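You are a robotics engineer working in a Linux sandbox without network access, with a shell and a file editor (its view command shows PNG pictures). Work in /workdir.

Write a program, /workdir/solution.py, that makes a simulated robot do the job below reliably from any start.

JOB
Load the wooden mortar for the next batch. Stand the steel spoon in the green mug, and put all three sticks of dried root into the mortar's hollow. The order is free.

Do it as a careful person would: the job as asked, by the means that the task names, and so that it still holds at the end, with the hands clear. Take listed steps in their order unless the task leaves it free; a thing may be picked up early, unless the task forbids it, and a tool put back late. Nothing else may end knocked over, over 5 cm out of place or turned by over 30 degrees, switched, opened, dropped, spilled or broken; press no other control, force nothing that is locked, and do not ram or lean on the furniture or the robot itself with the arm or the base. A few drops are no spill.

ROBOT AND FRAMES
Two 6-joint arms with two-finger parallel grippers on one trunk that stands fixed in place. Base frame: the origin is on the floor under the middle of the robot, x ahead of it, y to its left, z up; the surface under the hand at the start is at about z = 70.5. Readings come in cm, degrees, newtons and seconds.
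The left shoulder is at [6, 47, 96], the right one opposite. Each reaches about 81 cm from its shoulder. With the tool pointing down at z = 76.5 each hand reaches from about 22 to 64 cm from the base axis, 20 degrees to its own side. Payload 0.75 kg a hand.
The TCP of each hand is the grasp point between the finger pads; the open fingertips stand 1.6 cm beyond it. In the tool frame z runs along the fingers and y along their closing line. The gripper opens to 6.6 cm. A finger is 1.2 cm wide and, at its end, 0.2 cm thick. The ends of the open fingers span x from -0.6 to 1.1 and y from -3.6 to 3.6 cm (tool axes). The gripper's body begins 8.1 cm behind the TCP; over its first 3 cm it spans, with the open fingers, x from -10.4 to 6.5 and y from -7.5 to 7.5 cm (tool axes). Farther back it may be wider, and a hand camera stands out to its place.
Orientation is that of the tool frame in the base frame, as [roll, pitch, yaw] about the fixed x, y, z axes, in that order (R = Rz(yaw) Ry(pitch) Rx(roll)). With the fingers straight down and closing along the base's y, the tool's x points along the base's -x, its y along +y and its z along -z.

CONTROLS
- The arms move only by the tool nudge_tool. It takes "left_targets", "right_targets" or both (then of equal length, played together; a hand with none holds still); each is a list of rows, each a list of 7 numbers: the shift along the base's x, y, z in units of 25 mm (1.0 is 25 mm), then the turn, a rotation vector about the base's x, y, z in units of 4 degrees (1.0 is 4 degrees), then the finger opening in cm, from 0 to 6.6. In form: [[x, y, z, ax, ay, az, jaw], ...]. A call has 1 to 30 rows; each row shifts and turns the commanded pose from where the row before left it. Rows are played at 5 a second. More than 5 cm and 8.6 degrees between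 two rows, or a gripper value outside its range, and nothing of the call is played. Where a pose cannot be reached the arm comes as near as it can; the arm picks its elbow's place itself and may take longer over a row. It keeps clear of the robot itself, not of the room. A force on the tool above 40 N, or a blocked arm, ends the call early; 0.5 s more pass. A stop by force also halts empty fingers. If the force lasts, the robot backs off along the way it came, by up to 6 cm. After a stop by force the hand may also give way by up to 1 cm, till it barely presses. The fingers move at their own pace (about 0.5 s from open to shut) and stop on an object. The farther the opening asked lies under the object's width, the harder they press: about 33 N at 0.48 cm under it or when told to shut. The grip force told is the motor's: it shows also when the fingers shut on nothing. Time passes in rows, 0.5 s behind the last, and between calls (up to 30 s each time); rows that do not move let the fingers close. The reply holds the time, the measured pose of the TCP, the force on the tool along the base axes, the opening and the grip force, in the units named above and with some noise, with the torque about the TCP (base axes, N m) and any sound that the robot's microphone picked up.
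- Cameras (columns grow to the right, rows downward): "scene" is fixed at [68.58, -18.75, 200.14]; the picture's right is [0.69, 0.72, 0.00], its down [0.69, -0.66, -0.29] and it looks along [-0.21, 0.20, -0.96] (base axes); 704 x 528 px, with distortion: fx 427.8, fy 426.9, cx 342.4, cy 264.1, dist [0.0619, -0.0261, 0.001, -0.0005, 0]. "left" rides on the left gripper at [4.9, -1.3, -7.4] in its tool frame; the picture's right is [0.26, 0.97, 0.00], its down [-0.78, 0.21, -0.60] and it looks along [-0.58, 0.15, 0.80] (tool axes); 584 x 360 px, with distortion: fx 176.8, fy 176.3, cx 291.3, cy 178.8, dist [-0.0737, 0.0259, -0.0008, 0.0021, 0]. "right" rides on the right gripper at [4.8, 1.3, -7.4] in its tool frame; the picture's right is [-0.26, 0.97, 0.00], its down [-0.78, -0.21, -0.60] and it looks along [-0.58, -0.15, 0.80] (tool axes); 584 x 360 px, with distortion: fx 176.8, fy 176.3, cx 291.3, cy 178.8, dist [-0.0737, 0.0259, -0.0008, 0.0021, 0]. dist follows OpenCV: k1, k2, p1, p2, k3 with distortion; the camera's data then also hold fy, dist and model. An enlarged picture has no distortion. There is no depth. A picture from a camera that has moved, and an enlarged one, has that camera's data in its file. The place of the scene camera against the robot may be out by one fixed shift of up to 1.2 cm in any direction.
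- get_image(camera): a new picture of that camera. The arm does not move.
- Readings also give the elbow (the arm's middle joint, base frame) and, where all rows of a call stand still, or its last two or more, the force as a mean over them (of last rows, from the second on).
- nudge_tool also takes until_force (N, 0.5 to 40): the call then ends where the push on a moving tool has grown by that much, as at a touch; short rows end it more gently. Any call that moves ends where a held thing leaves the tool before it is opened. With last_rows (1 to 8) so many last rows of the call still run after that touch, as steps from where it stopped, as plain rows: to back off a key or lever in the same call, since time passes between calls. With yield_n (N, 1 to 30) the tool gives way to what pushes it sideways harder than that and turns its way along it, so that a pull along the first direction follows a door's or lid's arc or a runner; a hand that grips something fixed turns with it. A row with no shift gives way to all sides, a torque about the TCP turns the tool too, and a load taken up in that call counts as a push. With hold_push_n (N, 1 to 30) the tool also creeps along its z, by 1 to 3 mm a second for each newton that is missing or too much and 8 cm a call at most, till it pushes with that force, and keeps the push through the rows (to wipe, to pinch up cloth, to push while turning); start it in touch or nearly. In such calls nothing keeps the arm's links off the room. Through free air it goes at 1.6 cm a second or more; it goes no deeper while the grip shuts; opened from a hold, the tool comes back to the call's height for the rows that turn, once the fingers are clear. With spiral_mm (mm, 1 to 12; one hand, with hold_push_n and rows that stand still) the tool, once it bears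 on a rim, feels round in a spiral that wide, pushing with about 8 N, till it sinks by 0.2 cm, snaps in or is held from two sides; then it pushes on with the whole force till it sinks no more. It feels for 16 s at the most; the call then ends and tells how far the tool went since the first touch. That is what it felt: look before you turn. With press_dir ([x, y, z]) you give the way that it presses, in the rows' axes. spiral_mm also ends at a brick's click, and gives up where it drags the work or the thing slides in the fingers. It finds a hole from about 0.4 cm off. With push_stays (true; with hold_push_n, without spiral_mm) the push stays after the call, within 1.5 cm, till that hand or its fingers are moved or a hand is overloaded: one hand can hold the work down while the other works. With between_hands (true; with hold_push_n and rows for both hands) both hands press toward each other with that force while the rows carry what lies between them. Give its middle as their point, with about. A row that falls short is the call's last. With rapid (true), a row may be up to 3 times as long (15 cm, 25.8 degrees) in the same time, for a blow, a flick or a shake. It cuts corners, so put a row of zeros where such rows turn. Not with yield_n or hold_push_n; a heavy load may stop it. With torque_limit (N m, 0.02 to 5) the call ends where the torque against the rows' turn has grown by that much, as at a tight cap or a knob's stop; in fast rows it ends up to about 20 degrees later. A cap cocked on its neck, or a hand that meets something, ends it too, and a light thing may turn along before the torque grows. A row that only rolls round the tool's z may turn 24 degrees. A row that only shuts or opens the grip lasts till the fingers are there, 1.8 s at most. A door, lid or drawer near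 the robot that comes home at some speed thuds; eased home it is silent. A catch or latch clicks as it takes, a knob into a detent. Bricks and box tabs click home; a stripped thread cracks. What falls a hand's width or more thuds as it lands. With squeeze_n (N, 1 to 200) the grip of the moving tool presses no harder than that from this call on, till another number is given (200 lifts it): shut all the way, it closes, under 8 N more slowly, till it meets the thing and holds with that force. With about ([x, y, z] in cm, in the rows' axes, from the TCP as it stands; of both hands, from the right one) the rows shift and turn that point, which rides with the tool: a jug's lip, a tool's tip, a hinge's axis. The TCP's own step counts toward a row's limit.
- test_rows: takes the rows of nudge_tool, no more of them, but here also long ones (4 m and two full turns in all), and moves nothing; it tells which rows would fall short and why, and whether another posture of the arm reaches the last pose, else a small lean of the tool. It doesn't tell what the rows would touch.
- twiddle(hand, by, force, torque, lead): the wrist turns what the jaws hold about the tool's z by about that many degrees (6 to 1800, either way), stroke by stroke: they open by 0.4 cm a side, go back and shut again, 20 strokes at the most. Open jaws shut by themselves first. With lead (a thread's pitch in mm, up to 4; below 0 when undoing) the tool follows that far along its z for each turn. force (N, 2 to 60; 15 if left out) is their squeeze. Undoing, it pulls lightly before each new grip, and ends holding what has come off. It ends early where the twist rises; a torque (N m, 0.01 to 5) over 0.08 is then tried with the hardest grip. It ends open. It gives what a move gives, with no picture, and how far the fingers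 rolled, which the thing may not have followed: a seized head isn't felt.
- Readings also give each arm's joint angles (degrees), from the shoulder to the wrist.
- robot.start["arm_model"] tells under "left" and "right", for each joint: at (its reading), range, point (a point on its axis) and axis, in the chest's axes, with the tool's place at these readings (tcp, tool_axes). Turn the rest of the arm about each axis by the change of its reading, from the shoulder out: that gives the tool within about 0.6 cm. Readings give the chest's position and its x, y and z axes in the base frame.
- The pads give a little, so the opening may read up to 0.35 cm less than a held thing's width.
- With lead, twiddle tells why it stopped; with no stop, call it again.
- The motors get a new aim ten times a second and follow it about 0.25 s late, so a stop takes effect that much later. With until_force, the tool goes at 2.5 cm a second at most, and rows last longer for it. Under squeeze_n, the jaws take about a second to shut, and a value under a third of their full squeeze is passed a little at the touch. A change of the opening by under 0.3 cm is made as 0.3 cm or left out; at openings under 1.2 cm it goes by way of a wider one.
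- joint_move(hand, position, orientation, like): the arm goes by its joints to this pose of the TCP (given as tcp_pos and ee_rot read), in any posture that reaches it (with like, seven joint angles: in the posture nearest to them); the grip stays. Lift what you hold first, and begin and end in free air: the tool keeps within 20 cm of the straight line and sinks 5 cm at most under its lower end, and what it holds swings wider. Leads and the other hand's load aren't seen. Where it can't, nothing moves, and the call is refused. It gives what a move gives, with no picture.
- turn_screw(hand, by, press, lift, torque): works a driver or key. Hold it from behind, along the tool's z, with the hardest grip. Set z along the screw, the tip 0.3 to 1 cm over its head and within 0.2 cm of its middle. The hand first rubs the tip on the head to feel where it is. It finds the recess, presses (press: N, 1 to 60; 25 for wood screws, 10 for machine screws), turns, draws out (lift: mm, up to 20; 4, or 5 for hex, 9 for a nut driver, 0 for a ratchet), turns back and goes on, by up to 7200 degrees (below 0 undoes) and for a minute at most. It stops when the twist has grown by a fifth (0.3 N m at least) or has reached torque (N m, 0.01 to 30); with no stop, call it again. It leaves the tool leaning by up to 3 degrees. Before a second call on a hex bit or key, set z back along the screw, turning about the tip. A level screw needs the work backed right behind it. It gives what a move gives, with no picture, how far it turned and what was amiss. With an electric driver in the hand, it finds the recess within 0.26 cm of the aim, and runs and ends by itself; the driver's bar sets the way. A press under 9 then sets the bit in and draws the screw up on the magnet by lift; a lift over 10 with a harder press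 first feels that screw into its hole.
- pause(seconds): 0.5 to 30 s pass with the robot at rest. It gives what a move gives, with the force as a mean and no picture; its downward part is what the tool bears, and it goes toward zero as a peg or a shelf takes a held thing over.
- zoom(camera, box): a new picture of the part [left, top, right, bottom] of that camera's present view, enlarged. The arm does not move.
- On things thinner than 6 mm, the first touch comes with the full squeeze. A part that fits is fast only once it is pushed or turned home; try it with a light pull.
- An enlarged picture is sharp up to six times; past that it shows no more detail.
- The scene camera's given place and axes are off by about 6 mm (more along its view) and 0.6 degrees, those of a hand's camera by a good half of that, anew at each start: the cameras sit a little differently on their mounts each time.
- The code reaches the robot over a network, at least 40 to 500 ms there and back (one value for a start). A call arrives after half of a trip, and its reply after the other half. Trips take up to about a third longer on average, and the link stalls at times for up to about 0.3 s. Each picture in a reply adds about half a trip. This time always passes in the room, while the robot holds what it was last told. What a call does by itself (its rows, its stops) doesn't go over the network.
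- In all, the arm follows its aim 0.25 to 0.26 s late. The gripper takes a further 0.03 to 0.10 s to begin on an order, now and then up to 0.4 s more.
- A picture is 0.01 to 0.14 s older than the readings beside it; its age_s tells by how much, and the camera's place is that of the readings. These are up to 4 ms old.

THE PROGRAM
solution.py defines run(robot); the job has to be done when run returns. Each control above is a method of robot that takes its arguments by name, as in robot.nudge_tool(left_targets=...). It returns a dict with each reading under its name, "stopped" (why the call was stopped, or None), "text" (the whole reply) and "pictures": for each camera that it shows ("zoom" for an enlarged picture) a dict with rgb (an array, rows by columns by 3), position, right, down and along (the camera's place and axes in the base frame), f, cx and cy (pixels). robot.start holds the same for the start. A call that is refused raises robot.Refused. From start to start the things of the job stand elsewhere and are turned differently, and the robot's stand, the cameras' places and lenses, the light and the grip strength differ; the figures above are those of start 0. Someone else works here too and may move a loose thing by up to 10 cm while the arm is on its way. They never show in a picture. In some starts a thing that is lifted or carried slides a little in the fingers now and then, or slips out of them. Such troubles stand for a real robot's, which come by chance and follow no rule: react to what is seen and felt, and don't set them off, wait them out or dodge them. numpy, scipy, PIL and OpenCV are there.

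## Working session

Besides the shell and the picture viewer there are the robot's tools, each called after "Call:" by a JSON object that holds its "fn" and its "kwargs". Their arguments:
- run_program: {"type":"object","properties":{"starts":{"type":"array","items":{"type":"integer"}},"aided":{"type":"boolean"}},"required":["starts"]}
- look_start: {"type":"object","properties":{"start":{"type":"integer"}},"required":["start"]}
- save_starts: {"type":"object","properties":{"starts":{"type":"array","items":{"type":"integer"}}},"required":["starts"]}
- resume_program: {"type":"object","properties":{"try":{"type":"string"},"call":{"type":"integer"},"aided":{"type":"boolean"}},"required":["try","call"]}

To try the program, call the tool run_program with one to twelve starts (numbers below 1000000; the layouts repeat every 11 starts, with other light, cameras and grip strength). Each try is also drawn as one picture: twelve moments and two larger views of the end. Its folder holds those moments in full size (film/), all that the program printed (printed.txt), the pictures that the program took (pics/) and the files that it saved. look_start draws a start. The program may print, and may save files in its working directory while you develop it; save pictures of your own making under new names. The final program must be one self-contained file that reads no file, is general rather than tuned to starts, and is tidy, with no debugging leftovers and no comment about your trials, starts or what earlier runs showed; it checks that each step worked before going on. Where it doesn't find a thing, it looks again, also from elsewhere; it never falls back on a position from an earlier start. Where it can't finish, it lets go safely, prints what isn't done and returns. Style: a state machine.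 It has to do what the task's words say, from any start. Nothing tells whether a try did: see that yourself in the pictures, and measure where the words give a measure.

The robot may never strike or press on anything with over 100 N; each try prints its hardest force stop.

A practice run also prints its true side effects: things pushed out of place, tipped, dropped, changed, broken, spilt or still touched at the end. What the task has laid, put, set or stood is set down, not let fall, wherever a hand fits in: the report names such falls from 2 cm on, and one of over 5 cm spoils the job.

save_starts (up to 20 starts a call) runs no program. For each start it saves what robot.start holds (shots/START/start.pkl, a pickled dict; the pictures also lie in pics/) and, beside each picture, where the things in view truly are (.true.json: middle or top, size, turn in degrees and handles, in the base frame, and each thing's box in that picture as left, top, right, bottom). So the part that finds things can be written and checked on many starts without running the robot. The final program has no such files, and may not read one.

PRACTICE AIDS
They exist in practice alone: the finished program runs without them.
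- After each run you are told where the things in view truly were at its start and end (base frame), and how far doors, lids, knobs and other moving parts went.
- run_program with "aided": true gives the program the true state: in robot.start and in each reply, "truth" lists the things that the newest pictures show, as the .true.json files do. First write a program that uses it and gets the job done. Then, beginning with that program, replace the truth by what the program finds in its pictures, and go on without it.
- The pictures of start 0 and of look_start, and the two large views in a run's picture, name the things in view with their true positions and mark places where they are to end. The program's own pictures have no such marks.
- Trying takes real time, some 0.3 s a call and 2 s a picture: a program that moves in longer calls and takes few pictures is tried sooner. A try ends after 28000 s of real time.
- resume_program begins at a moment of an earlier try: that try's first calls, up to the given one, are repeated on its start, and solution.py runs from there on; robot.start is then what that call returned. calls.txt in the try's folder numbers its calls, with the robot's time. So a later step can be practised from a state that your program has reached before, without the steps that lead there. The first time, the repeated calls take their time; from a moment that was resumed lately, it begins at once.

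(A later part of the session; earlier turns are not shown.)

View /workdir/v/h0.png

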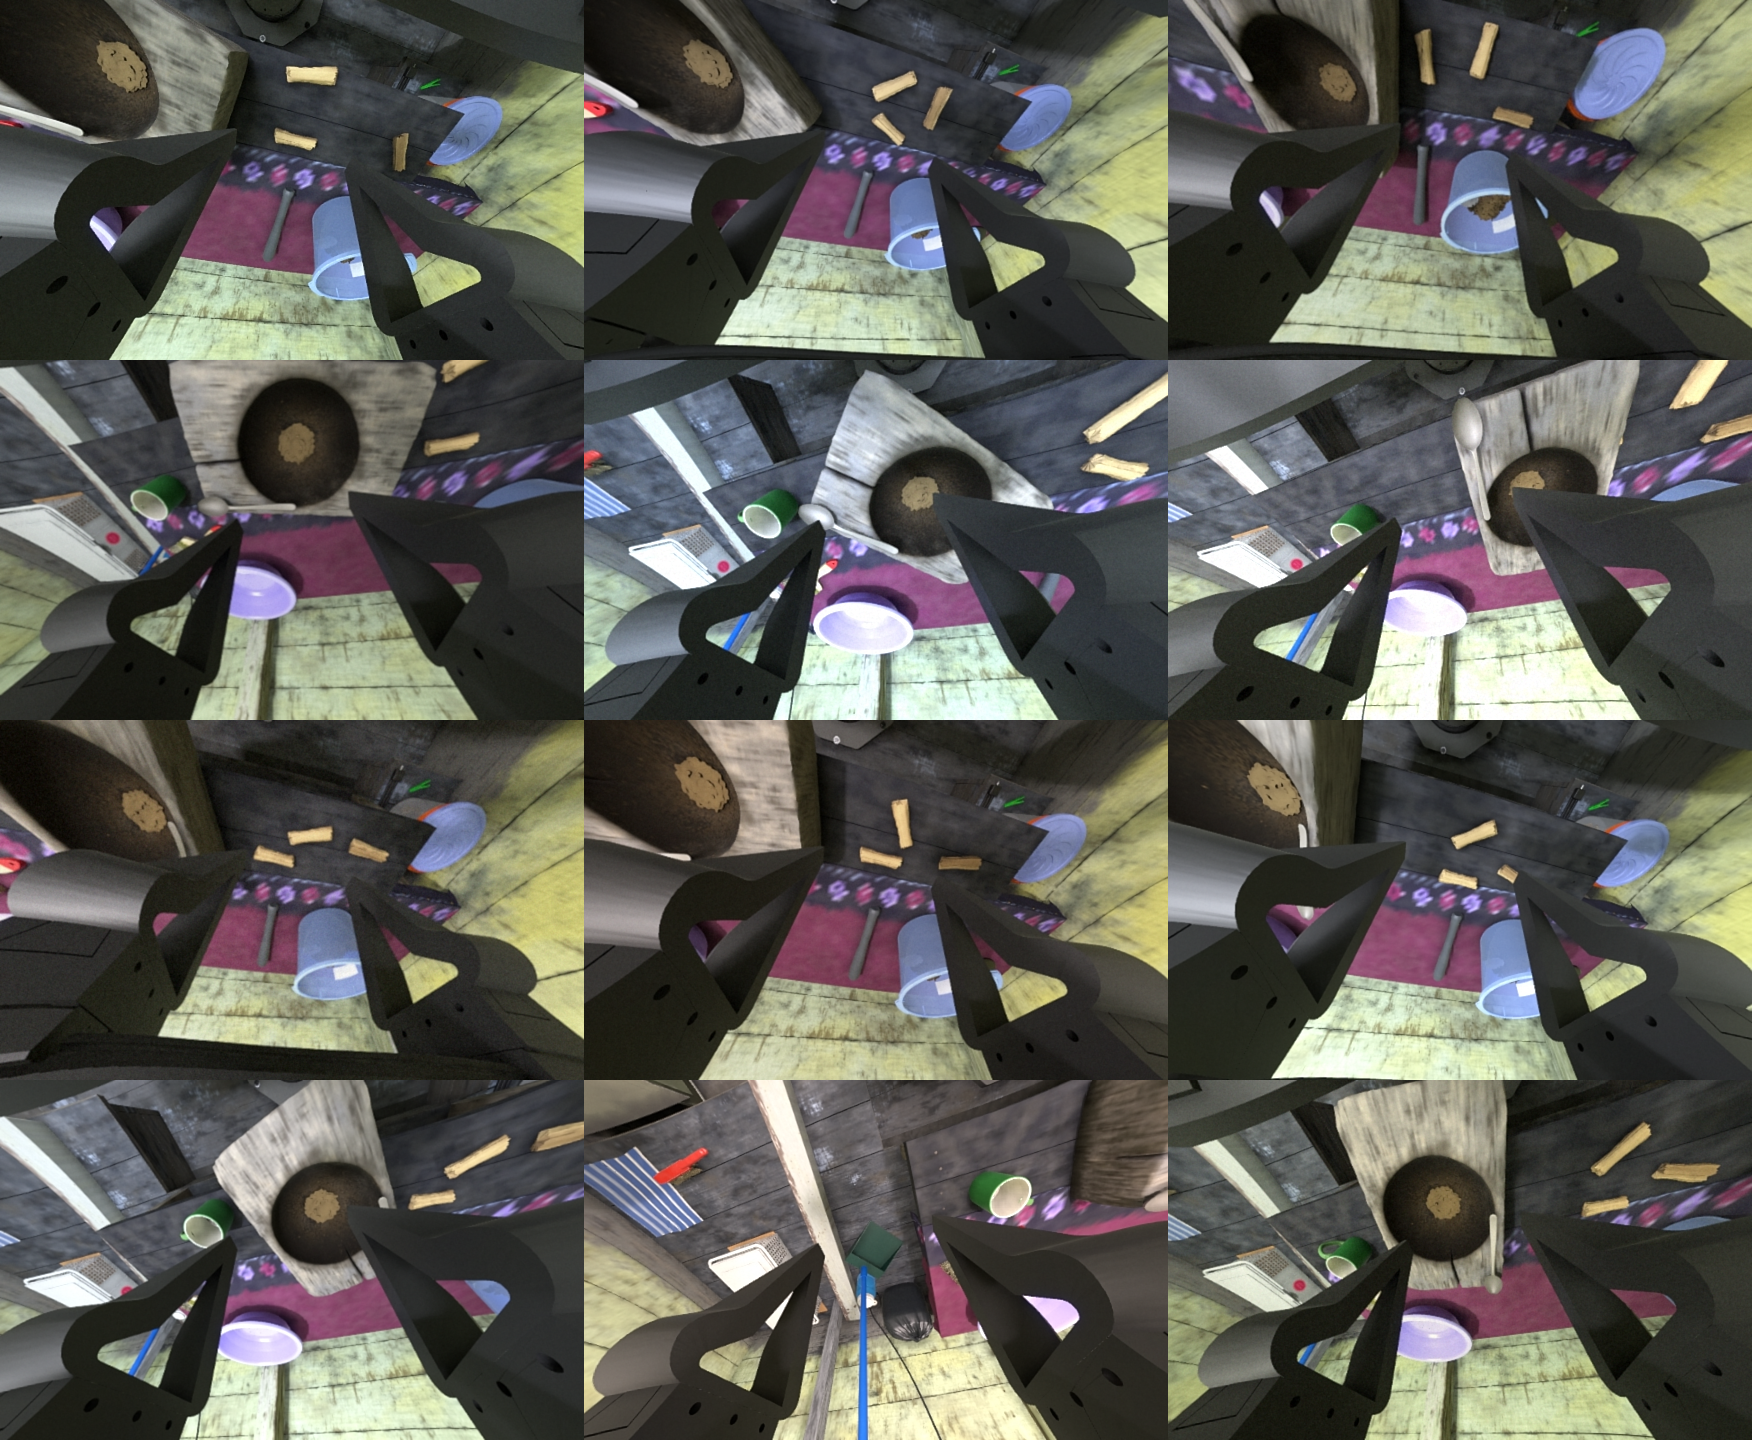

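```bash
mkdir -p /workdir/dev && cd /workdir && cat > solution.py <<'EOF'
import numpy as np, pickle, os, time
from scipy.spatial.transform import Rotation as Rot
LOG=[]
def pose(r,h):
    return np.array(r[h+'_tcp_pos']), Rot.from_euler('xyz',r[h+'_ee_rot'],degrees=True).as_matrix()
DOWN=np.diag([-1.,1,-1])
def RZ(a): return Rot.from_euler('z',a,degrees=True).as_matrix()
def RY(a): return Rot.from_euler('y',a,degrees=True).as_matrix()
def RX(a): return Rot.from_euler('x',a,degrees=True).as_matrix()
def run(robot):
    print(os.getcwd(), os.listdir('.'), dir(robot))
    st={'r':robot.start}
    cmd={h:pose(robot.start,h) for h in ('left','right')}
    def go(h,p,R,jaw=6.6,step=3.0,**kw):
        p=np.array(p,float)
        p0,R0=cmd[h]
        rv=np.degrees(Rot.from_matrix(R@R0.T).as_rotvec())
        n=int(max(1,np.ceil(np.linalg.norm(p-p0)/step),np.ceil(np.linalg.norm(rv)/7)))
        row=list((p-p0)/n/2.5)+list(rv/n/4)+[jaw]
        r=robot.nudge_tool(**{h+'_targets':[row]*n},**kw)
        cmd[h]=(p,R)
        pm,Rm=pose(r,h)
        print(h,'t',r['t'],'cmd',p,'err',np.round(pm-p,2),np.round(np.degrees(Rot.from_matrix(Rm@R.T).as_rotvec()),1),'F',r[h+'_ft_force'],r['stopped'],list(r.get('pictures',{})), r[h+'_joint angles'])
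        LOG.append(r); st['r']=r
        return r
    def pic(c):
        r=robot.get_image(camera=c); LOG.append(r); return r
    r=go('right',cmd['right'][0],cmd['right'][1]); print(r['text']); print(r.keys())
    r=go('right',cmd['right'][0],cmd['right'][1])
    go('right',[33,-22,100],DOWN)
    go('right',[33,-22,100],DOWN)
    go('right',[33,-22,100],DOWN)
    r=pic('right'); print(r['text']); print(r.keys())
    go('right',[42,-22,93],RZ(-12)@DOWN); pic('right')
    r=robot.zoom(camera='right',box=[150,0,450,200]); LOG.append(r); print(r['text'], {k:(v if k!='rgb' else v.shape) for k,v in r['pictures']['zoom'].items()})
    go('right',[43,-22,88],RZ(-12)@DOWN); pic('right')
    go('right',[43,-20,88],RZ(-102)@DOWN); pic('right')
    go('right',[43,-18,88],RZ(-102)@RY(-35)@DOWN); pic('right')
    go('right',[43,-18,92],RZ(-12)@DOWN)
    go('right',[41,-22,88],RZ(-12)@RY(-40)@DOWN); pic('right')
    go('right',[36,-13,92],RZ(-12)@DOWN); pic('right')
    pic('scene'); pic('left')
    r=robot.test_rows(right_targets=[[5,10,0,0,0,0,6.6],[3,3,0,0,0,0,6.6]]); print(r['text']); print(r.keys())
    r=robot.pause(seconds=1); print(r['text'])
    pickle.dump(LOG,open('log.pkl','wb'))
EOF
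```

```text
(no output)
```

Call:
{"fn": "run_program", "kwargs": {"starts": [0], "aided": true}}

```text
start 0: the program ran to its end; ended at 30 s after 24 calls; force stops 0; side effects: none; picture: runs/002_start0/film.png
truly, at the start (base frame, cm): steel spoon middle [42.7, -24.2, 83.8], turned -102.0 degrees; mug middle [40.3, -49.7, 75.2], turned -86.0 degrees; phone stand middle [77.0, 61.4, 89.5], turned 22.0 degrees; stick of dried root middle [28.7, 18.5, 71.6], turned -77.0 degrees; wooden mortar middle [35.5, -13.0, 76.7], turned -102.0 degrees; stick of dried root middle [42.0, 19.0, 71.7], turned -90.0 degrees; stick of dried root middle [38.3, 44.4, 71.6], turned -150.0 degrees
truly, at the end (base frame, cm): steel spoon middle [42.7, -24.2, 83.8], turned -102.0 degrees; mug middle [40.3, -49.7, 75.2], turned -86.0 degrees; phone stand middle [77.0, 61.4, 89.5], turned 22.0 degrees; stick of dried root middle [28.7, 18.5, 71.6], turned -77.0 degrees; wooden mortar middle [35.5, -13.0, 76.7], turned -102.0 degrees; stick of dried root middle [42.0, 19.0, 71.7], turned -90.0 degrees; stick of dried root middle [38.3, 44.4, 71.6], turned -150.0 degrees
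33. -22. 100.] err [-0.05  0.03 -0.4 ] [-0.5  0.8  0. ] F [8.7, 10.9, 2.2] None [] [42.7, 3.4, 0.0, 98.2, 0.3, 79.3, 42.6]
taken
dict_keys(['stopped', 'text', 'taken', 'truth', 'pictures'])
right t 8.1 cmd [ 42. -22.  93.] err [-0.66 -0.23  0.36] [-0.1  0.2  0.3] F [-12.2, -7.1, -0.4] None [] [35.0, 17.6, 0.0, 90.8, 0.1, 71.9, 46.6]
1.71 times; it has an f, cx and cy of its own {'position': array([ 36.84, -19.94, 100.74]), 'right': array([ 0.4477,  0.8942, -0.0036]), 'down': array([ 0.7197, -0.3579,  0.5949]), 'along': array([ 0.5307, -0.269 , -0.8038]), 'f': 301.5, 'cx': 277.9, 'cy': 321.2, 'age_s': 0.017, 'rgb': (359, 584, 3)}
right t 10.5 cmd [ 43. -22.  88.] err [-0.21  0.    0.78] [ 0.4 -0.5  0. ] F [1.4, 1.7, 5.9] None [] [34.2, 22.7, 0.0, 92.3, 0.1, 64.5, 46.1]
right t 14.6 cmd [ 43. -20.  88.] err [-0.24 -0.34  0.26] [-1.3 -0.   0.3] F [-6.2, -4.4, 1.4] None [] [36.4, 25.5, 0.0, 88.7, -1.1, 66.6, 138.5]
right t 17.0 cmd [ 43. -18.  88.] err [-0.17 -0.33  0.2 ] [-0.9 -0.1  0.3] F [-14.5, -16.5, -1.0] None [] [45.7, 49.8, 0.0, 52.5, -19.5, 107.9, 146.5]
right t 21.4 cmd [ 43. -18.  92.] err [-0.27 -0.16 -1.09] [-0.8  0.9 -0.3] F [14.7, 12.9, -1.1] None [] [38.1, 26.4, 0.0, 81.8, 0.0, 73.1, 50.4]
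right t 23.5 cmd [ 41. -22.  88.] err [-0.11 -0.41 -0.46] [-0.9  0.9 -0.2] F [8.1, 9.3, -4.2] None [] [50.7, 15.2, 0.0, 117.6, -56.3, 43.2, 103.7]
right t 26.1 cmd [ 36. -13.  92.] err [-0.25 -0.36  0.38] [-0.  -0.7  0.4] F [-10.7, -10.8, -1.6] None [] [48.8, 21.0, 0.0, 87.6, -0.5, 71.0, 60.5]
right hand would fall short: row 1, 2 (row 1: the arm is stretched; short by 14.3 cm and 0.0 degrees; no clear posture reaches the last pose from here)
dict_keys(['stopped', 'text', 'right hand would fall short', 'truth', 'pictures'])
t: 30.1
left_tcp_pos: [32.34, 14.62, 101.71]
left_ee_rot: [179.3, -0.3, 179.9]
left_ft_force: [-0.5, 0.0, -0.2]
left_mean force: [-0.72, 0.78, 0.07]
left_torque: [-0.08, -0.02, -0.02]
left_grip_width: 6.59
left_finger_force: 0.1
left_joint angles: [50.9, 12.0, 0.0, 82.6, -0.1, 86.1, 50.8]
left_elbow: [13.6, 37.62, 124.11]
right_tcp_pos: [35.75, -13.24, 92.4]
right_ee_rot: [179.8, 0.5, 168.4]
right_ft_force: [-7.5, -9.5, -0.9]
right_mean force: [-9.01, -9.36, -1.61]
right_torque: [0.18, -0.25, 0.0]
right_grip_width: 6.59
right_finger_force: 0.0
right_joint angles: [48.7, 21.1, 0.0, 87.2, -0.3, 71.2, 60.4]
right_elbow: [16.81, -34.71, 121.8]
chest position: [-0.01, -0.0, 96.01]
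chest axes: [[1.0, 0.0, 0.0], [0.0, 1.0, 0.0], [0.0, 0.0, 1.0]]
```

```bash
cd /workdir && ls -R runs/002_start0 | head -70; cat runs/002_start0/printed.txt | head -40; cat runs/002_start0/calls.txt | head
```

```text
runs/002_start0:
calls.txt
film
film.png
log.pkl
pics
printed.txt
solution.py

runs/002_start0/film:
00_0s.png
01_6s.png
02_6s.png
03_11s.png
04_11s.png
05_17s.png
06_17s.png
07_23s.png
08_23s.png
09_27s.png
10_27s.png
11_30s.png

runs/002_start0/pics:
000_left.json
000_left.png
000_right.json
000_right.png
000_scene.json
000_scene.png
007_right.json
007_right.png
009_right.json
009_right.png
010_zoom.json
010_zoom.png
012_right.json
012_right.png
015_right.json
015_right.png
018_right.json
018_right.png
022_right.json
022_right.png
024_right.json
024_right.png
025_scene.json
025_scene.png
026_left.json
026_left.png
/workdir/runs/002_start0 ['.link', 'solution.py', 'printed.txt', 'pics'] ['Refused', '__class__', '__delattr__', '__dict__', '__dir__', '__doc__', '__eq__', '__firstlineno__', '__format__', '__ge__', '__getattr__', '__getattribute__', '__getstate__', '__gt__', '__hash__', '__init__', '__init_subclass__', '__le__', '__lt__', '__module__', '__ne__', '__new__', '__reduce__', '__reduce_ex__', '__repr__', '__setattr__', '__sizeof__', '__static_attributes__', '__str__', '__subclasshook__', '__weakref__', '_answer', '_n', 'start']
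right t 0.9 cmd [ 32.73 -13.46 106.05] err [-0.04 -0.05  0.03] [-0.1  0.1  0. ] F [-1.6, -2.7, -2.1] None [] [51.4, 14.4, 0.0, 70.9, 0.1, 95.5, 51.3]
t: 0.9
left_tcp_pos: [32.28, 14.68, 101.65]
left_ee_rot: [179.4, -0.4, 179.9]
left_ft_force: [-4.1, 6.8, -4.6]
left_mean force: [-4.81, 5.97, -4.31]
left_torque: [-0.34, -0.15, -0.01]
left_grip_width: 6.59
left_finger_force: 0.1
left_joint angles: [50.9, 11.9, 0.0, 82.9, 0.0, 86.0, 50.8]
left_elbow: [13.6, 37.69, 124.07]
right_tcp_pos: [32.69, -13.51, 106.08]
right_ee_rot: [-179.5, -0.5, -179.9]
right_ft_force: [-1.6, -2.7, -2.1]
right_mean force: [-4.96, -6.5, -5.55]
right_torque: [-0.02, -0.01, -0.03]
right_grip_width: 6.59
right_finger_force: 0.1
right_joint angles: [51.4, 14.4, 0.0, 70.9, 0.1, 95.5, 51.3]
right_elbow: [14.18, -36.7, 123.61]
right joints allow a turn about the tool's z of: [120.0, -220.0]
chest position: [-0.01, -0.0, 96.01]
chest axes: [[1.0, 0.0, 0.0], [0.0, 1.0, 0.0], [0.0, 0.0, 1.0]]
dict_keys(['stopped', 'text', 't', 'left_tcp_pos', 'left_ee_rot', 'left_ft_force', 'left_mean force', 'left_torque', 'left_grip_width', 'left_finger_force', 'left_joint angles', 'left_elbow', 'right_tcp_pos', 'right_ee_rot', 'right_ft_force', 'right_mean force', 'right_torque', 'right_grip_width', 'right_finger_force', 'right_joint angles', 'right_elbow', "right joints allow a turn about the tool's z of", 'chest position', 'chest axes', 'truth', 'pictures'])
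right t 2.0 cmd [ 32.73 -13.46 106.05] err [-0.04 -0.04  0.03] [-0.1  0.1  0. ] F [-1.9, -2.4, -1.3] None [] [51.4, 14.4, 0.0, 70.9, 0.1, 95.5, 51.3]
right t 3.7 cmd [ 33. -22. 100.] err [ 0.01  0.13 -0.35] [-0.6  0.9 -0.1] F [10.1, 10.8, 3.4] None [] [42.8, 3.7, 0.0, 97.7, 0.2, 79.7, 42.9]
right t 4.8 cmd [ 33. -22. 100.] err [-0.04  0.04 -0.4 ] [-0.5  0.8  0.1] F [10.5, 11.3, 2.1] None [] [42.8, 3.4, 0.0, 98.2, 0.3, 79.3, 42.6]
right t 5.9 cmd [ 33. -22. 100.] err [-0.05  0.03 -0.4 ] [-0.5  0.8  0. ] F [8.7, 10.9, 2.2] None [] [42.7, 3.4, 0.0, 98.2, 0.3, 79.3, 42.6]
taken
dict_keys(['stopped', 'text', 'taken', 'truth', 'pictures'])
right t 8.1 cmd [ 42. -22.  93.] err [-0.66 -0.23  0.36] [-0.1  0.2  0.3] F [-12.2, -7.1, -0.4] None [] [35.0, 17.6, 0.0, 90.8, 0.1, 71.9, 46.6]
1.71 times; it has an f, cx and cy of its own {'position': array([ 36.84, -19.94, 100.74]), 'right': array([ 0.4477,  0.8942, -0.0036]), 'down': array([ 0.7197, -0.3579,  0.5949]), 'along': array([ 0.5307, -0.269 , -0.8038]), 'f': 301.5, 'cx': 277.9, 'cy': 321.2, 'age_s': 0.017, 'rgb': (359, 584, 3)}
right t 10.5 cmd [ 43. -22.  88.] err [-0.21  0.    0.78] [ 0.4 -0.5  0. ] F [1.4, 1.7, 5.9] None [] [34.2, 22.7, 0.0, 92.3, 0.1, 64.5, 46.1]
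right t 14.6 cmd [ 43. -20.  88.] err [-0.24 -0.34  0.26] [-1.3 -0.   0.3] F [-6.2, -4.4, 1.4] None [] [36.4, 25.5, 0.0, 88.7, -1.1, 66.6, 138.5]
right t 17.0 cmd [ 43. -18.  88.] err [-0.17 -0.33  0.2 ] [-0.9 -0.1  0.3] F [-14.5, -16.5, -1.0] None [] [45.7, 49.8, 0.0, 52.5, -19.5, 107.9, 146.5]
right t 21.4 cmd [ 43. -18.  92.] err [-0.27 -0.16 -1.09] [-0.8  0.9 -0.3] F [14.7, 12.9, -1.1] None [] [38.1, 26.4, 0.0, 81.8, 0.0, 73.1, 50.4]
right t 23.5 cmd [ 41. -22.  88.] err [-0.11 -0.41 -0.46] [-0.9  0.9 -0.2] F [8.1, 9.3, -4.2] None [] [50.7, 15.2, 0.0, 117.6, -56.3, 43.2, 103.7]
right t 26.1 cmd [ 36. -13.  92.] err [-0.25 -0.36  0.38] [-0.  -0.7  0.4] F [-10.7, -10.8, -1.6] None [] [48.8, 21.0, 0.0, 87.6, -0.5, 71.0, 60.5]
right hand would fall short: row 1, 2 (row 1: the arm is stretched; short by 14.3 cm and 0.0 degrees; no clear posture reaches the last pose from here)
1 0.9 s nudge_tool
2 2.0 s nudge_tool
3 3.7 s nudge_tool
4 4.8 s nudge_tool
5 5.9 s nudge_tool
6 6.2 s get_image
7 8.1 s nudge_tool
8 8.5 s get_image
9 9.1 s zoom
10 10.5 s nudge_tool
```

View /workdir/runs/002_start0/film.png

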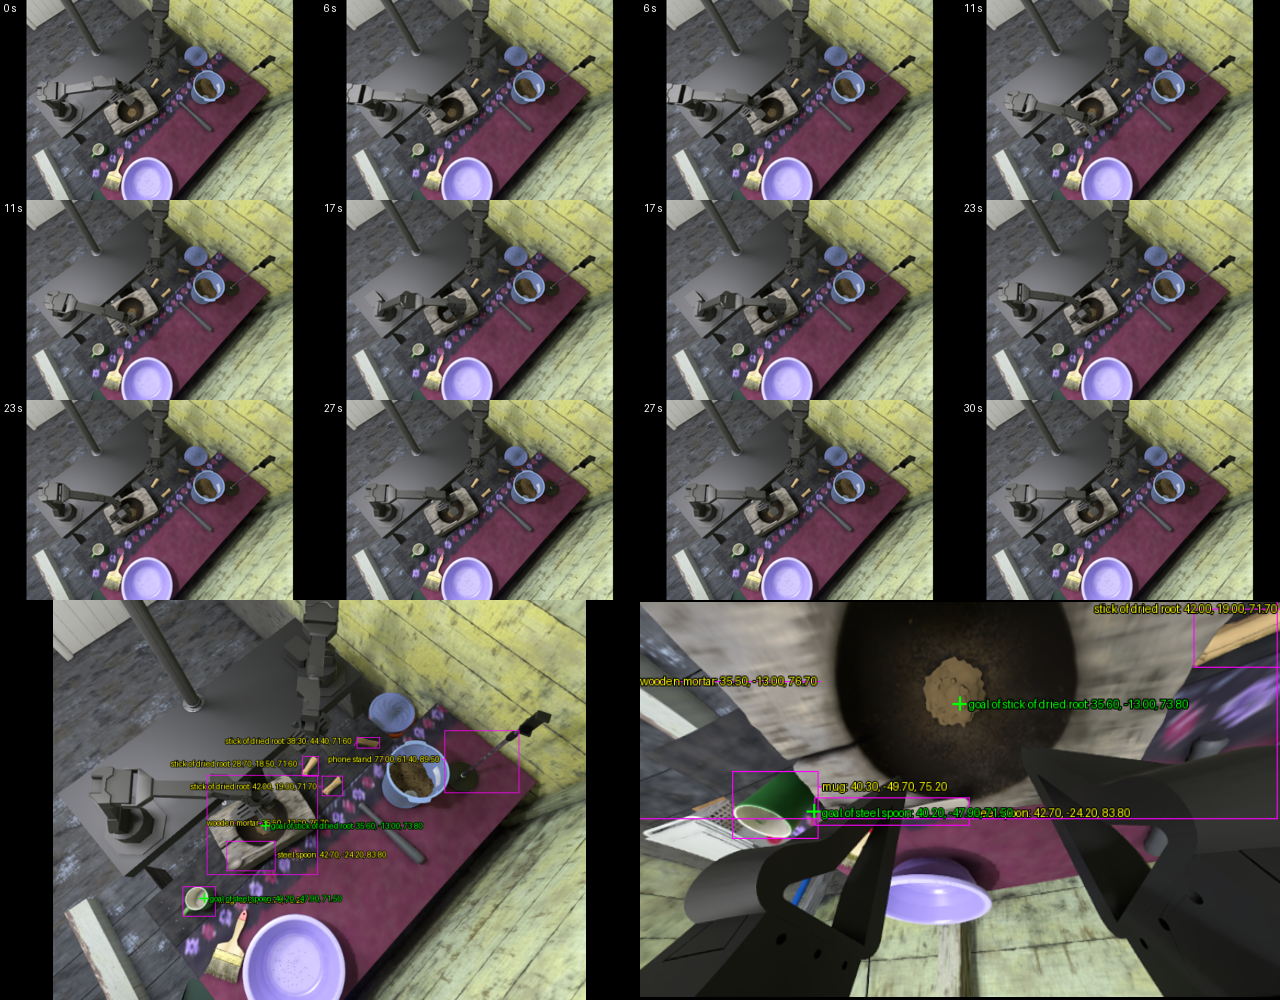

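```bash
cd /workdir && cat > dev/mont.py <<'EOF'
import sys
from PIL import Image, ImageDraw
def mont(files,out,cols=3,scale=1.0):
    ims=[Image.open(f).convert('RGB') if isinstance(f,str) else Image.fromarray(f) for f in files]
    ims=[i.resize((int(i.width*scale),int(i.height*scale))) for i in ims]
    w=max(i.width for i in ims);h=max(i.height for i in ims)
    rows=(len(ims)+cols-1)//cols
    W=Image.new('RGB',(w*cols,h*rows))
    for k,i in enumerate(ims):
        W.paste(i,((k%cols)*w,(k//cols)*h))
        if isinstance(files[k],str): ImageDraw.Draw(W).text(((k%cols)*w+3,(k//cols)*h+h-12),files[k].split('/')[-1],fill=(0,255,0))
    W.save(out)
if __name__=='__main__':
    mont(sys.argv[4:],sys.argv[1],int(sys.argv[2]),float(sys.argv[3]))
EOF
cd runs/002_start0/pics; python3 /workdir/dev/mont.py /workdir/v/a.png 2 1 009_right.png 010_zoom.png 012_right.png 015_right.png 018_right.png 022_right.png
```

```text
(no output)
```

View /workdir/v/a.png

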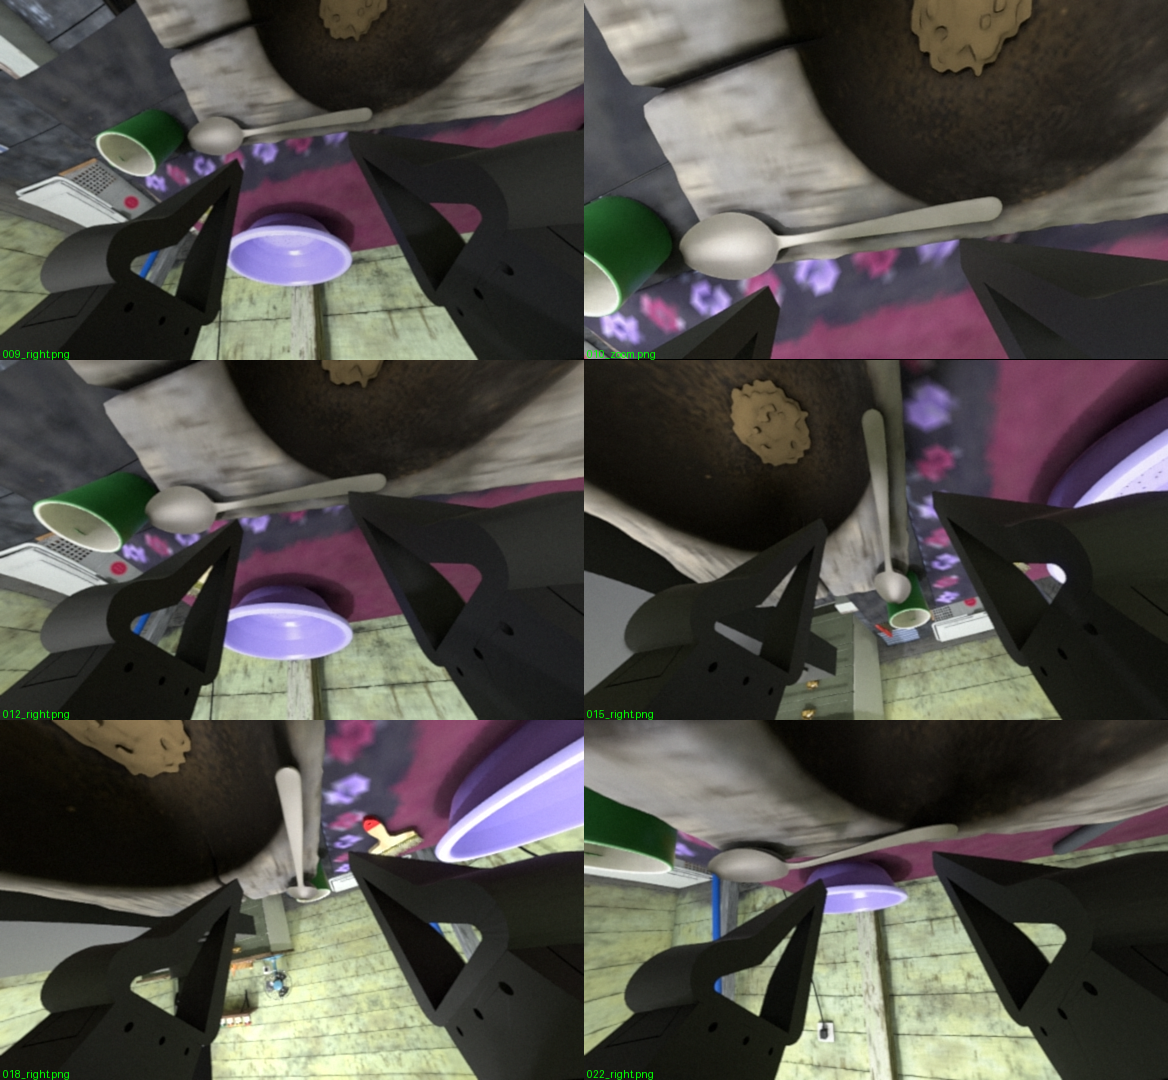

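```bash
cd /workdir && cat > dev/g.py <<'EOF'
import numpy as np, cv2, json, pickle
from scipy.spatial.transform import Rotation as Rot
from PIL import Image
def RZ(a): return Rot.from_euler('z',a,degrees=True).as_matrix()
def RY(a): return Rot.from_euler('y',a,degrees=True).as_matrix()
def RX(a): return Rot.from_euler('x',a,degrees=True).as_matrix()
DOWN=np.diag([-1.,1,-1])
class Cam:
    def __init__(s,p):
        s.rgb=p.get('rgb'); s.pos=np.array(p['position'],float)
        R=np.array([p['right'],p['down'],p['along']],float).T
        u,_,vt=np.linalg.svd(R); s.R=u@vt
        s.K=np.array([[p['f'],0,p['cx']],[0,p.get('fy',p['f']),p['cy']],[0,0,1.]])
        s.d=np.array(p.get('dist',[0]*5),float)
    def proj(s,P):
        P=np.asarray(P,float); c=(P-s.pos)@s.R
        z=np.maximum(c[...,2],1e-3); x=c[...,0]/z;y=c[...,1]/z
        r2=np.minimum(x*x+y*y,9);k1,k2,p1,p2,k3=s.d
        g=1+k1*r2+k2*r2**2+k3*r2**3
        xd=x*g+2*p1*x*y+p2*(r2+2*x*x); yd=y*g+p1*(r2+2*y*y)+2*p2*x*y
        return np.stack([s.K[0,0]*xd+s.K[0,2],s.K[1,1]*yd+s.K[1,2]],-1)
    def norm(s,uv):
        uv=np.asarray(uv,float).reshape(-1,1,2)
        return cv2.undistortPointsIter(uv,s.K,s.d,None,None,(3,50,1e-7)).reshape(-1,2)
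    def ray(s,uv):
        n=s.norm(uv); d=np.c_[n,np.ones(len(n))]@s.R.T
        return d/np.linalg.norm(d,axis=1)[:,None]
    def hit(s,uv,z):
        d=s.ray(uv); return s.pos+d*((z-s.pos[2])/d[:,2])[:,None]
    def top(s,c,z,size,res,yaw=0):
        u,v=np.meshgrid(np.arange(-size[0]/2,size[0]/2,res),np.arange(size[1]/2,-size[1]/2,-res))
        P=np.stack([u,v,0*u],-1)@RZ(yaw).T+[c[0],c[1],z]
        m=s.proj(P).astype(np.float32)
        return cv2.remap(s.rgb,m[...,0],m[...,1],cv2.INTER_CUBIC)
def load(path):
    p=json.load(open(path[:-4]+'.json')); p['rgb']=np.array(Image.open(path).convert('RGB')); return Cam(p)
def truth(s):
    T={}
    for c in ['scene','left','right']:
        for t in json.load(open(f'/workdir/shots/{s%11}/pics/000_{c}.true.json'))['things']:
            T[(t['name'],tuple(t['centre']))]=t
    o={'sticks':[]}
    for t in T.values():
        if 'stick' in t['name']: o['sticks'].append(t)
        else: o[t['name'].split()[-1]]=t
    return o
EOF
python3 - <<'EOF'
import sys; sys.path.insert(0,'/workdir/dev')
from g import *; from mont import mont
for s in range(20):
    st=pickle.load(open(f'shots/{s}/start.pkl','rb'))
    m=st['arm_model']['left']; P=np.array(m['point'])
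    l=st['pictures']['left']; R=Rot.from_euler('xyz',st['left_ee_rot'],degrees=True).as_matrix()
    print(s,st['chest position'],P[1],np.round([np.linalg.norm(P[3]-P[1]),np.linalg.norm(P[5]-P[3]),np.linalg.norm(m['tcp']-P[5])],2),l['f'],l['cx'],l['cy'],l['dist'],np.round((l['position']-st['left_tcp_pos'])@R,2),np.round(l['along']@R,3),l['rgb'].shape,st['pictures']['scene']['rgb'].shape)
ims=[]
for s in (0,5,9,8):
    c=load(f'shots/{s}/pics/000_scene.png')
    im=c.top((10,0),83.3,(100,160),0.25)
    for x in range(-40,61,10): cv2.line(im,(int((x+40)*4),0),(int((x+40)*4),8 if x else 640),(255,255,0),1)
    cv2.line(im,(int((18+40)*4),0),(int((18+40)*4),640),(255,0,0),1)
    ims.append(im)
mont(ims,'v/a.png',4)
EOF
```

```text
0 [-0.01, -0.0, 96.01] [ 6. 47.  0.] [30.58 30.01 19.97] 176.8 291.3 178.8 [-0.0737  0.0259 -0.0008  0.0021  0.    ] [ 4.84 -1.31 -7.38] [-0.576  0.153  0.803] (360, 584, 3) (528, 704, 3)
1 [-0.02, -0.0, 96.01] [ 6. 47.  0.] [30.58 29.99 19.98] 176.8 291.3 178.8 [-0.0737  0.0259 -0.0008  0.0021  0.    ] [ 4.86 -1.28 -7.35] [-0.577  0.154  0.802] (360, 584, 3) (528, 704, 3)
2 [0.01, -0.0, 96.0] [ 6. 47.  0.] [30.58 30.   19.98] 176.8 291.3 178.8 [-0.0737  0.0259 -0.0008  0.0021  0.    ] [ 4.88 -1.29 -7.39] [-0.576  0.153  0.803] (360, 584, 3) (528, 704, 3)
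3 [-0.0, 0.01, 95.99] [ 6. 47.  0.] [30.59 30.01 19.98] 176.8 291.3 178.8 [-0.0737  0.0259 -0.0008  0.0021  0.    ] [ 4.68 -1.2  -7.14] [-0.577  0.152  0.802] (360, 584, 3) (528, 704, 3)
4 [0.01, 0.0, 96.02] [ 6. 47.  0.] [30.59 30.   19.97] 176.8 291.3 178.8 [-0.0737  0.0259 -0.0008  0.0021  0.    ] [ 4.85 -1.25 -7.35] [-0.576  0.152  0.803] (360, 584, 3) (528, 704, 3)
5 [0.01, 0.0, 95.99] [ 6. 47.  0.] [30.59 30.   19.98] 176.8 291.3 178.8 [-0.0737  0.0259 -0.0008  0.0021  0.    ] [ 4.84 -1.31 -7.38] [-0.576  0.154  0.803] (360, 584, 3) (528, 704, 3)
6 [0.01, 0.0, 96.0] [ 6. 47.  0.] [30.59 29.99 19.97] 176.8 291.3 178.8 [-0.0737  0.0259 -0.0008  0.0021  0.    ] [ 4.83 -1.3  -7.38] [-0.575  0.153  0.803] (360, 584, 3) (528, 704, 3)
7 [-0.0, 0.01, 96.01] [ 6. 47.  0.] [30.58 30.   19.98] 176.8 291.3 178.8 [-0.0737  0.0259 -0.0008  0.0021  0.    ] [ 4.85 -1.26 -7.36] [-0.576  0.152  0.803] (360, 584, 3) (528, 704, 3)
8 [0.0, -0.0, 95.98] [ 6. 47.  0.] [30.58 29.99 19.97] 176.8 291.3 178.8 [-0.0737  0.0259 -0.0008  0.0021  0.    ] [ 4.85 -1.28 -7.38] [-0.577  0.152  0.803] (360, 584, 3) (528, 704, 3)
9 [-0.01, 0.0, 96.0] [ 6. 47.  0.] [30.59 30.   19.97] 176.8 291.3 178.8 [-0.0737  0.0259 -0.0008  0.0021  0.    ] [ 4.87 -1.27 -7.39] [-0.577  0.152  0.803] (360, 584, 3) (528, 704, 3)
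10 [0.01, 0.0, 96.0] [ 6. 47.  0.] [30.58 30.   19.98] 176.8 291.3 178.8 [-0.0737  0.0259 -0.0008  0.0021  0.    ] [ 4.89 -1.29 -7.39] [-0.578  0.152  0.802] (360, 584, 3) (528, 704, 3)
11 [0.01, 0.01, 96.0] [ 6. 47.  0.] [30.59 30.   19.97] 176.8 291.3 178.8 [-0.0737  0.0259 -0.0008  0.0021  0.    ] [ 4.86 -1.29 -7.37] [-0.578  0.153  0.802] (360, 584, 3) (528, 704, 3)
12 [-0.0, -0.0, 95.99] [ 6. 47.  0.] [30.58 30.   19.97] 176.8 291.3 178.8 [-0.0737  0.0259 -0.0008  0.0021  0.    ] [ 4.84 -1.26 -7.38] [-0.577  0.151  0.803] (360, 584, 3) (528, 704, 3)
13 [0.01, 0.01, 96.01] [ 6. 47.  0.] [30.58 30.   19.98] 176.8 291.3 178.8 [-0.0737  0.0259 -0.0008  0.0021  0.    ] [ 4.85 -1.3  -7.38] [-0.577  0.152  0.803] (360, 584, 3) (528, 704, 3)
14 [-0.0, 0.0, 96.0] [ 6. 47.  0.] [30.58 30.   19.97] 176.8 291.3 178.8 [-0.0737  0.0259 -0.0008  0.0021  0.    ] [ 4.87 -1.28 -7.39] [-0.577  0.152  0.803] (360, 584, 3) (528, 704, 3)
15 [-0.01, 0.01, 96.02] [ 6. 47.  0.] [30.59 30.   19.98] 176.8 291.3 178.8 [-0.0737  0.0259 -0.0008  0.0021  0.    ] [ 4.88 -1.28 -7.36] [-0.577  0.151  0.803] (360, 584, 3) (528, 704, 3)
16 [-0.0, 0.01, 95.98] [ 6. 47.  0.] [30.58 30.01 19.97] 176.8 291.3 178.8 [-0.0737  0.0259 -0.0008  0.0021  0.    ] [ 4.85 -1.27 -7.38] [-0.576  0.152  0.803] (360, 584, 3) (528, 704, 3)
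17 [0.03, 0.0, 96.0] [ 6. 47.  0.] [30.59 30.   19.98] 176.8 291.3 178.8 [-0.0737  0.0259 -0.0008  0.0021  0.    ] [ 4.9  -1.27 -7.39] [-0.577  0.153  0.802] (360, 584, 3) (528, 704, 3)
18 [-0.01, 0.0, 96.01] [ 6. 47.  0.] [30.59 30.   19.98] 176.8 291.3 178.8 [-0.0737  0.0259 -0.0008  0.0021  0.    ] [ 4.86 -1.29 -7.37] [-0.577  0.154  0.802] (360, 584, 3) (528, 704, 3)
19 [0.0, -0.02, 95.98] [ 6. 47.  0.] [30.58 30.   19.97] 176.8 291.3 178.8 [-0.0737  0.0259 -0.0008  0.0021  0.    ] [ 4.84 -1.33 -7.38] [-0.576  0.152  0.803] (360, 584, 3) (528, 704, 3)
```

View /workdir/v/a.png

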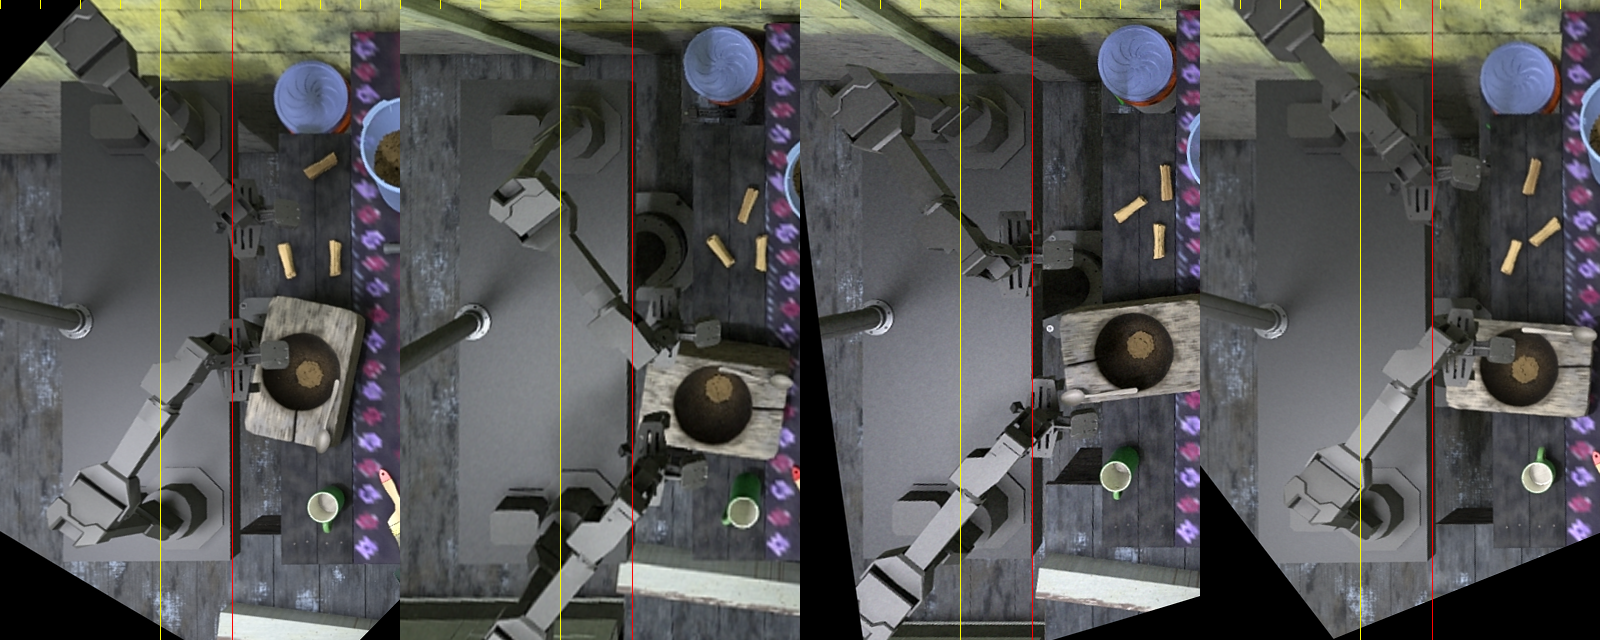

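```bash
cd /workdir && cat > dev/kin0.py <<'EOF'
import numpy as np, pickle, os, time
from scipy.spatial.transform import Rotation as Rot
def RZ(a): return Rot.from_euler('z',a,degrees=True).as_matrix()
def RY(a): return Rot.from_euler('y',a,degrees=True).as_matrix()
def RX(a): return Rot.from_euler('x',a,degrees=True).as_matrix()
DOWN=np.diag([-1.,1,-1])
M=np.array([[0,0,1.],[0,1,0],[-1,0,0]])
L1,L2,L3,OFF=30.585,30.0,19.97,11.22
LO=np.array([-175,-104,2,-175,-105,-175.]);HI=np.array([175,70,178,175,126,175.])
def SH(h): return np.array([6,47 if h=='left' else -47,96.])
def fk(h,q):
    s=-1 if h=='left' else 1
    A=RZ(s*q[0]); U=A@RY(q[1]+OFF-90); F=A@RY(q[1]+q[2]-90)
    T=F@RX(s*q[3])@RY(q[4])@RX(s*q[5])@M
    return SH(h)+U[:,0]*L1+F[:,0]*L2+T[:,2]*L3,T
def ik(h,p,R,near):
    s=-1 if h=='left' else 1
    w=p-R[:,2]*L3-SH(h); d=np.linalg.norm(w)
    if d>L1+L2-0.05: return None
    az=np.degrees(np.arctan2(w[1],w[0])); el=np.degrees(np.arcsin(w[2]/d))
    a=np.degrees(np.arccos((L1**2+d*d-L2**2)/(2*L1*d))); bend=180-np.degrees(np.arccos((L1**2+L2**2-d*d)/(2*L1*L2)))
    q1=90-OFF-(el+a); q2=bend+OFF
    W=(RZ(az)@RY(q1+q2-90)).T@R@M.T
    e=Rot.from_matrix(W).as_euler('XYX',degrees=True)
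    out=[]
    for u in (e,[e[0]+180,-e[1],e[2]+180]):
        q=np.array([s*az,q1,q2,s*u[0],u[1],s*u[2]]); q=(q+180)%360-180
        if np.all(q>LO+3) and np.all(q<HI-3): out.append(q)
    return min(out,key=lambda q:np.abs(q-near).sum()) if out else None
def pose(r,h):
    return np.array(r[h+'_tcp_pos']), Rot.from_euler('xyz',r[h+'_ee_rot'],degrees=True).as_matrix()
def joints(r,h): return np.delete(np.array(r[h+'_joint angles']),2)
EOF
python3 - <<'EOF'
import sys; sys.path.insert(0,'/workdir/dev')
from kin0 import *
L=pickle.load(open('runs/002_start0/log.pkl','rb'))
for r in L:
    if 't' in r:
        for h in ('left','right'):
            p,R=pose(r,h); q=joints(r,h); p2,R2=fk(h,q)
            if h=='right' or r is L[0]: print(np.round(p2-p,2),np.round(np.degrees(Rot.from_matrix(R2@R.T).as_rotvec()),2),np.round(ik(h,p,R,q)-q,1))
EOF
cat dev/kin0.py > solution.py; cat >> solution.py <<'EOF'
LOG=[]
def run(robot):
    cmd={h:pose(robot.start,h) for h in ('left','right')}
    last={'r':robot.start}
    T={t['name']:t for t in robot.start['truth']}
    def go(h,p,R,jaw=6.6,step=3.0,**kw):
        p=np.array(p,float)
        q=ik(h,p,R,joints(last['r'],h))
        if q is None or q[4]<15 or abs(q[3])>100 or abs(q[5])>160: print('skip',p); return False
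        q0=ik(h,*cmd[h],joints(last['r'],h))
        n=int(max(1,np.ceil(np.abs(q-q0).max()/5),np.ceil(np.linalg.norm(p-cmd[h][0])/3)))
        rows=[];p0,R0=cmd[h]
        for k in range(1,n+1):
            p1,R1=fk(h,q0+(q-q0)*k/n) if k<n else (p,R)
            rows.append(list((p1-p0)/2.5)+list(np.degrees(Rot.from_matrix(R1@R0.T).as_rotvec())/4)+[jaw]); p0,R0=p1,R1
        for i in range(0,n,30):
            r=robot.nudge_tool(**{h+'_targets':rows[i:i+30]},**kw)
        cmd[h]=(p,R); last['r']=r
        print(h,p,r['stopped'],np.round(joints(r,h)-q,1))
        return True
    def pic(c,h=None):
        r=robot.get_image(camera=c); LOG.append(dict(cam=c,pic=r['pictures'][c],truth=r['truth'],r=last['r'],cmd=dict(cmd))); return r
    m=np.array(T['wooden mortar']['centre']); mug=np.array(T['mug']['centre'])
    pic('scene')
    go('left',[33,30,103],DOWN)
    for (x,y,z,yaw,tilt) in [(35,-14,108,0,0),(35,-14,100,0,0),(35,-14,92,0,0),(42,-14,96,0,0),(42,-24,96,0,0),(36,-24,104,0,0),(40,-18,100,45,0),(40,-18,100,90,0),(40,-18,100,135,0),(40,-18,100,180,0),(40,-18,98,90,25),(40,-18,98,45,25),(40,-18,98,-45,0),(40,-18,98,-90,0),(42,-10,96,45,-10),(48,-4,98,45,25),(40,-30,102,0,0),(40,-42,102,0,0),(40,-42,92,0,0),(44,-42,96,60,0),(44,-42,96,60,30),(44,-42,98,-60,0),(44,-42,100,90,-30),(40,-40,100,0,0)]:
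        if go('right',[x,y,z],RZ(yaw)@RY(-tilt)@DOWN): pic('right')
    for (x,y,z,yaw,tilt) in [(34,28,108,0,0),(34,28,100,0,0),(34,28,92,0,0),(36,30,84,0,0),(42,24,92,0,0),(42,24,100,-45,0),(40,28,92,-45,0),(38,30,90,-90,0),(38,30,92,-135,0),(38,30,92,-180,0),(38,30,96,-90,0),(36,28,96,45,0),(36,28,96,90,0),(36,20,100,0,0),(38,10,100,-50,0),(38,0,100,-50,15),(38,-6,98,-55,30),(40,-10,96,-55,45),(36,10,100,-50,0),(36,28,100,0,0)]:
        if go('left',[x,y,z],RZ(yaw)@RY(-tilt)@DOWN): pic('left')
    pic('scene')
    sc=robot.start['pictures']['scene']
    def zoomat(P,half):
        d=np.array(P)-sc['position']; z=d@sc['along']; u=sc['cx']+sc['f']*(d@sc['right'])/z; v=sc['cy']+sc['f']*(d@sc['down'])/z; w=half*sc['f']/z
        b=[max(0,u-w*4/3),max(0,v-w),min(704,u+w*4/3),min(528,v+w)]
        r=robot.zoom(camera='scene',box=[int(a) for a in b]); LOG.append(dict(cam='zoom',pic=r['pictures']['zoom'],r=last['r'],cmd=dict(cmd)))
    zoomat(m+[0,0,6],18); zoomat(T['steel spoon']['centre'],9); zoomat(mug,9)
    if sc['position'][2]<160:
        P=np.array([48,-15,98.]); d=P+[0,0,6]-sc['position']; az=np.degrees(np.arctan2(d[1],d[0])); el=np.degrees(np.arcsin(-d[2]/np.linalg.norm(d)))
        for k in (0,-90):
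            for jaw in (6.6,0):
                if go('right',P,RZ(az)@RY(el)@RZ(k)@DOWN,jaw=jaw):
                    robot.pause(seconds=1); zoomat(P+[0,0,7],13)
    pickle.dump(LOG,open('log.pkl','wb'))
EOF
```

```text
[-0.03  0.02  0.  ] [0.02 0.11 0.  ] [ 0.   0.  -0.  -0.1 -0.1  0. ]
[ 0.01  0.02 -0.01] [-0.06  0.08  0.01] [ 0.  -0.1  0.1 -0.  -0.1  0. ]
[ 0.01  0.01 -0.01] [-0.06  0.08  0.01] [ 0.  -0.1  0.1 -0.  -0.1  0. ]
[ 0.02 -0.01  0.01] [-0.01  0.04 -0.04] [ 0.  -0.   0.1 -0.  -0.1  0. ]
[-0.03  0.03 -0.  ] [0.11 0.06 0.04] [-0.   0.  -0.  -0.1  0.   0.1]
[ 0.02 -0.   -0.  ] [0.11 0.06 0.04] [ 0.1 -0.   0.  -0.1  0.   0.2]
[-0.05 -0.02 -0.  ] [-0.04  0.08  0.07] [-0.   0.  -0.1 -0.  -0.1  0.1]
[-0.06 -0.   -0.05] [-0.05  0.13  0.06] [-0.  -0.  -0.  -0.  -0.1  0. ]
[-0.03 -0.02 -0.01] [0.05 0.07 0.04] [ 0.   0.  -0.1 -0.1  0.   0.1]
[0.01 0.   0.03] [ 0.09  0.   -0.  ] [ 0.  0.  0. -0.  0.  0.]
[ 0.03 -0.01 -0.02] [ 0.03  0.13 -0.01] [ 0.1 -0.1  0.1 -0.1 -0.1  0.1]
[-0.03  0.05  0.01] [0.   0.03 0.14] [-0.   0.   0.  -0.1  0.   0.1]
[-0.06  0.02 -0.04] [0.03 0.09 0.06] [-0.   0.  -0.1 -0.1  0.1  0. ]
```

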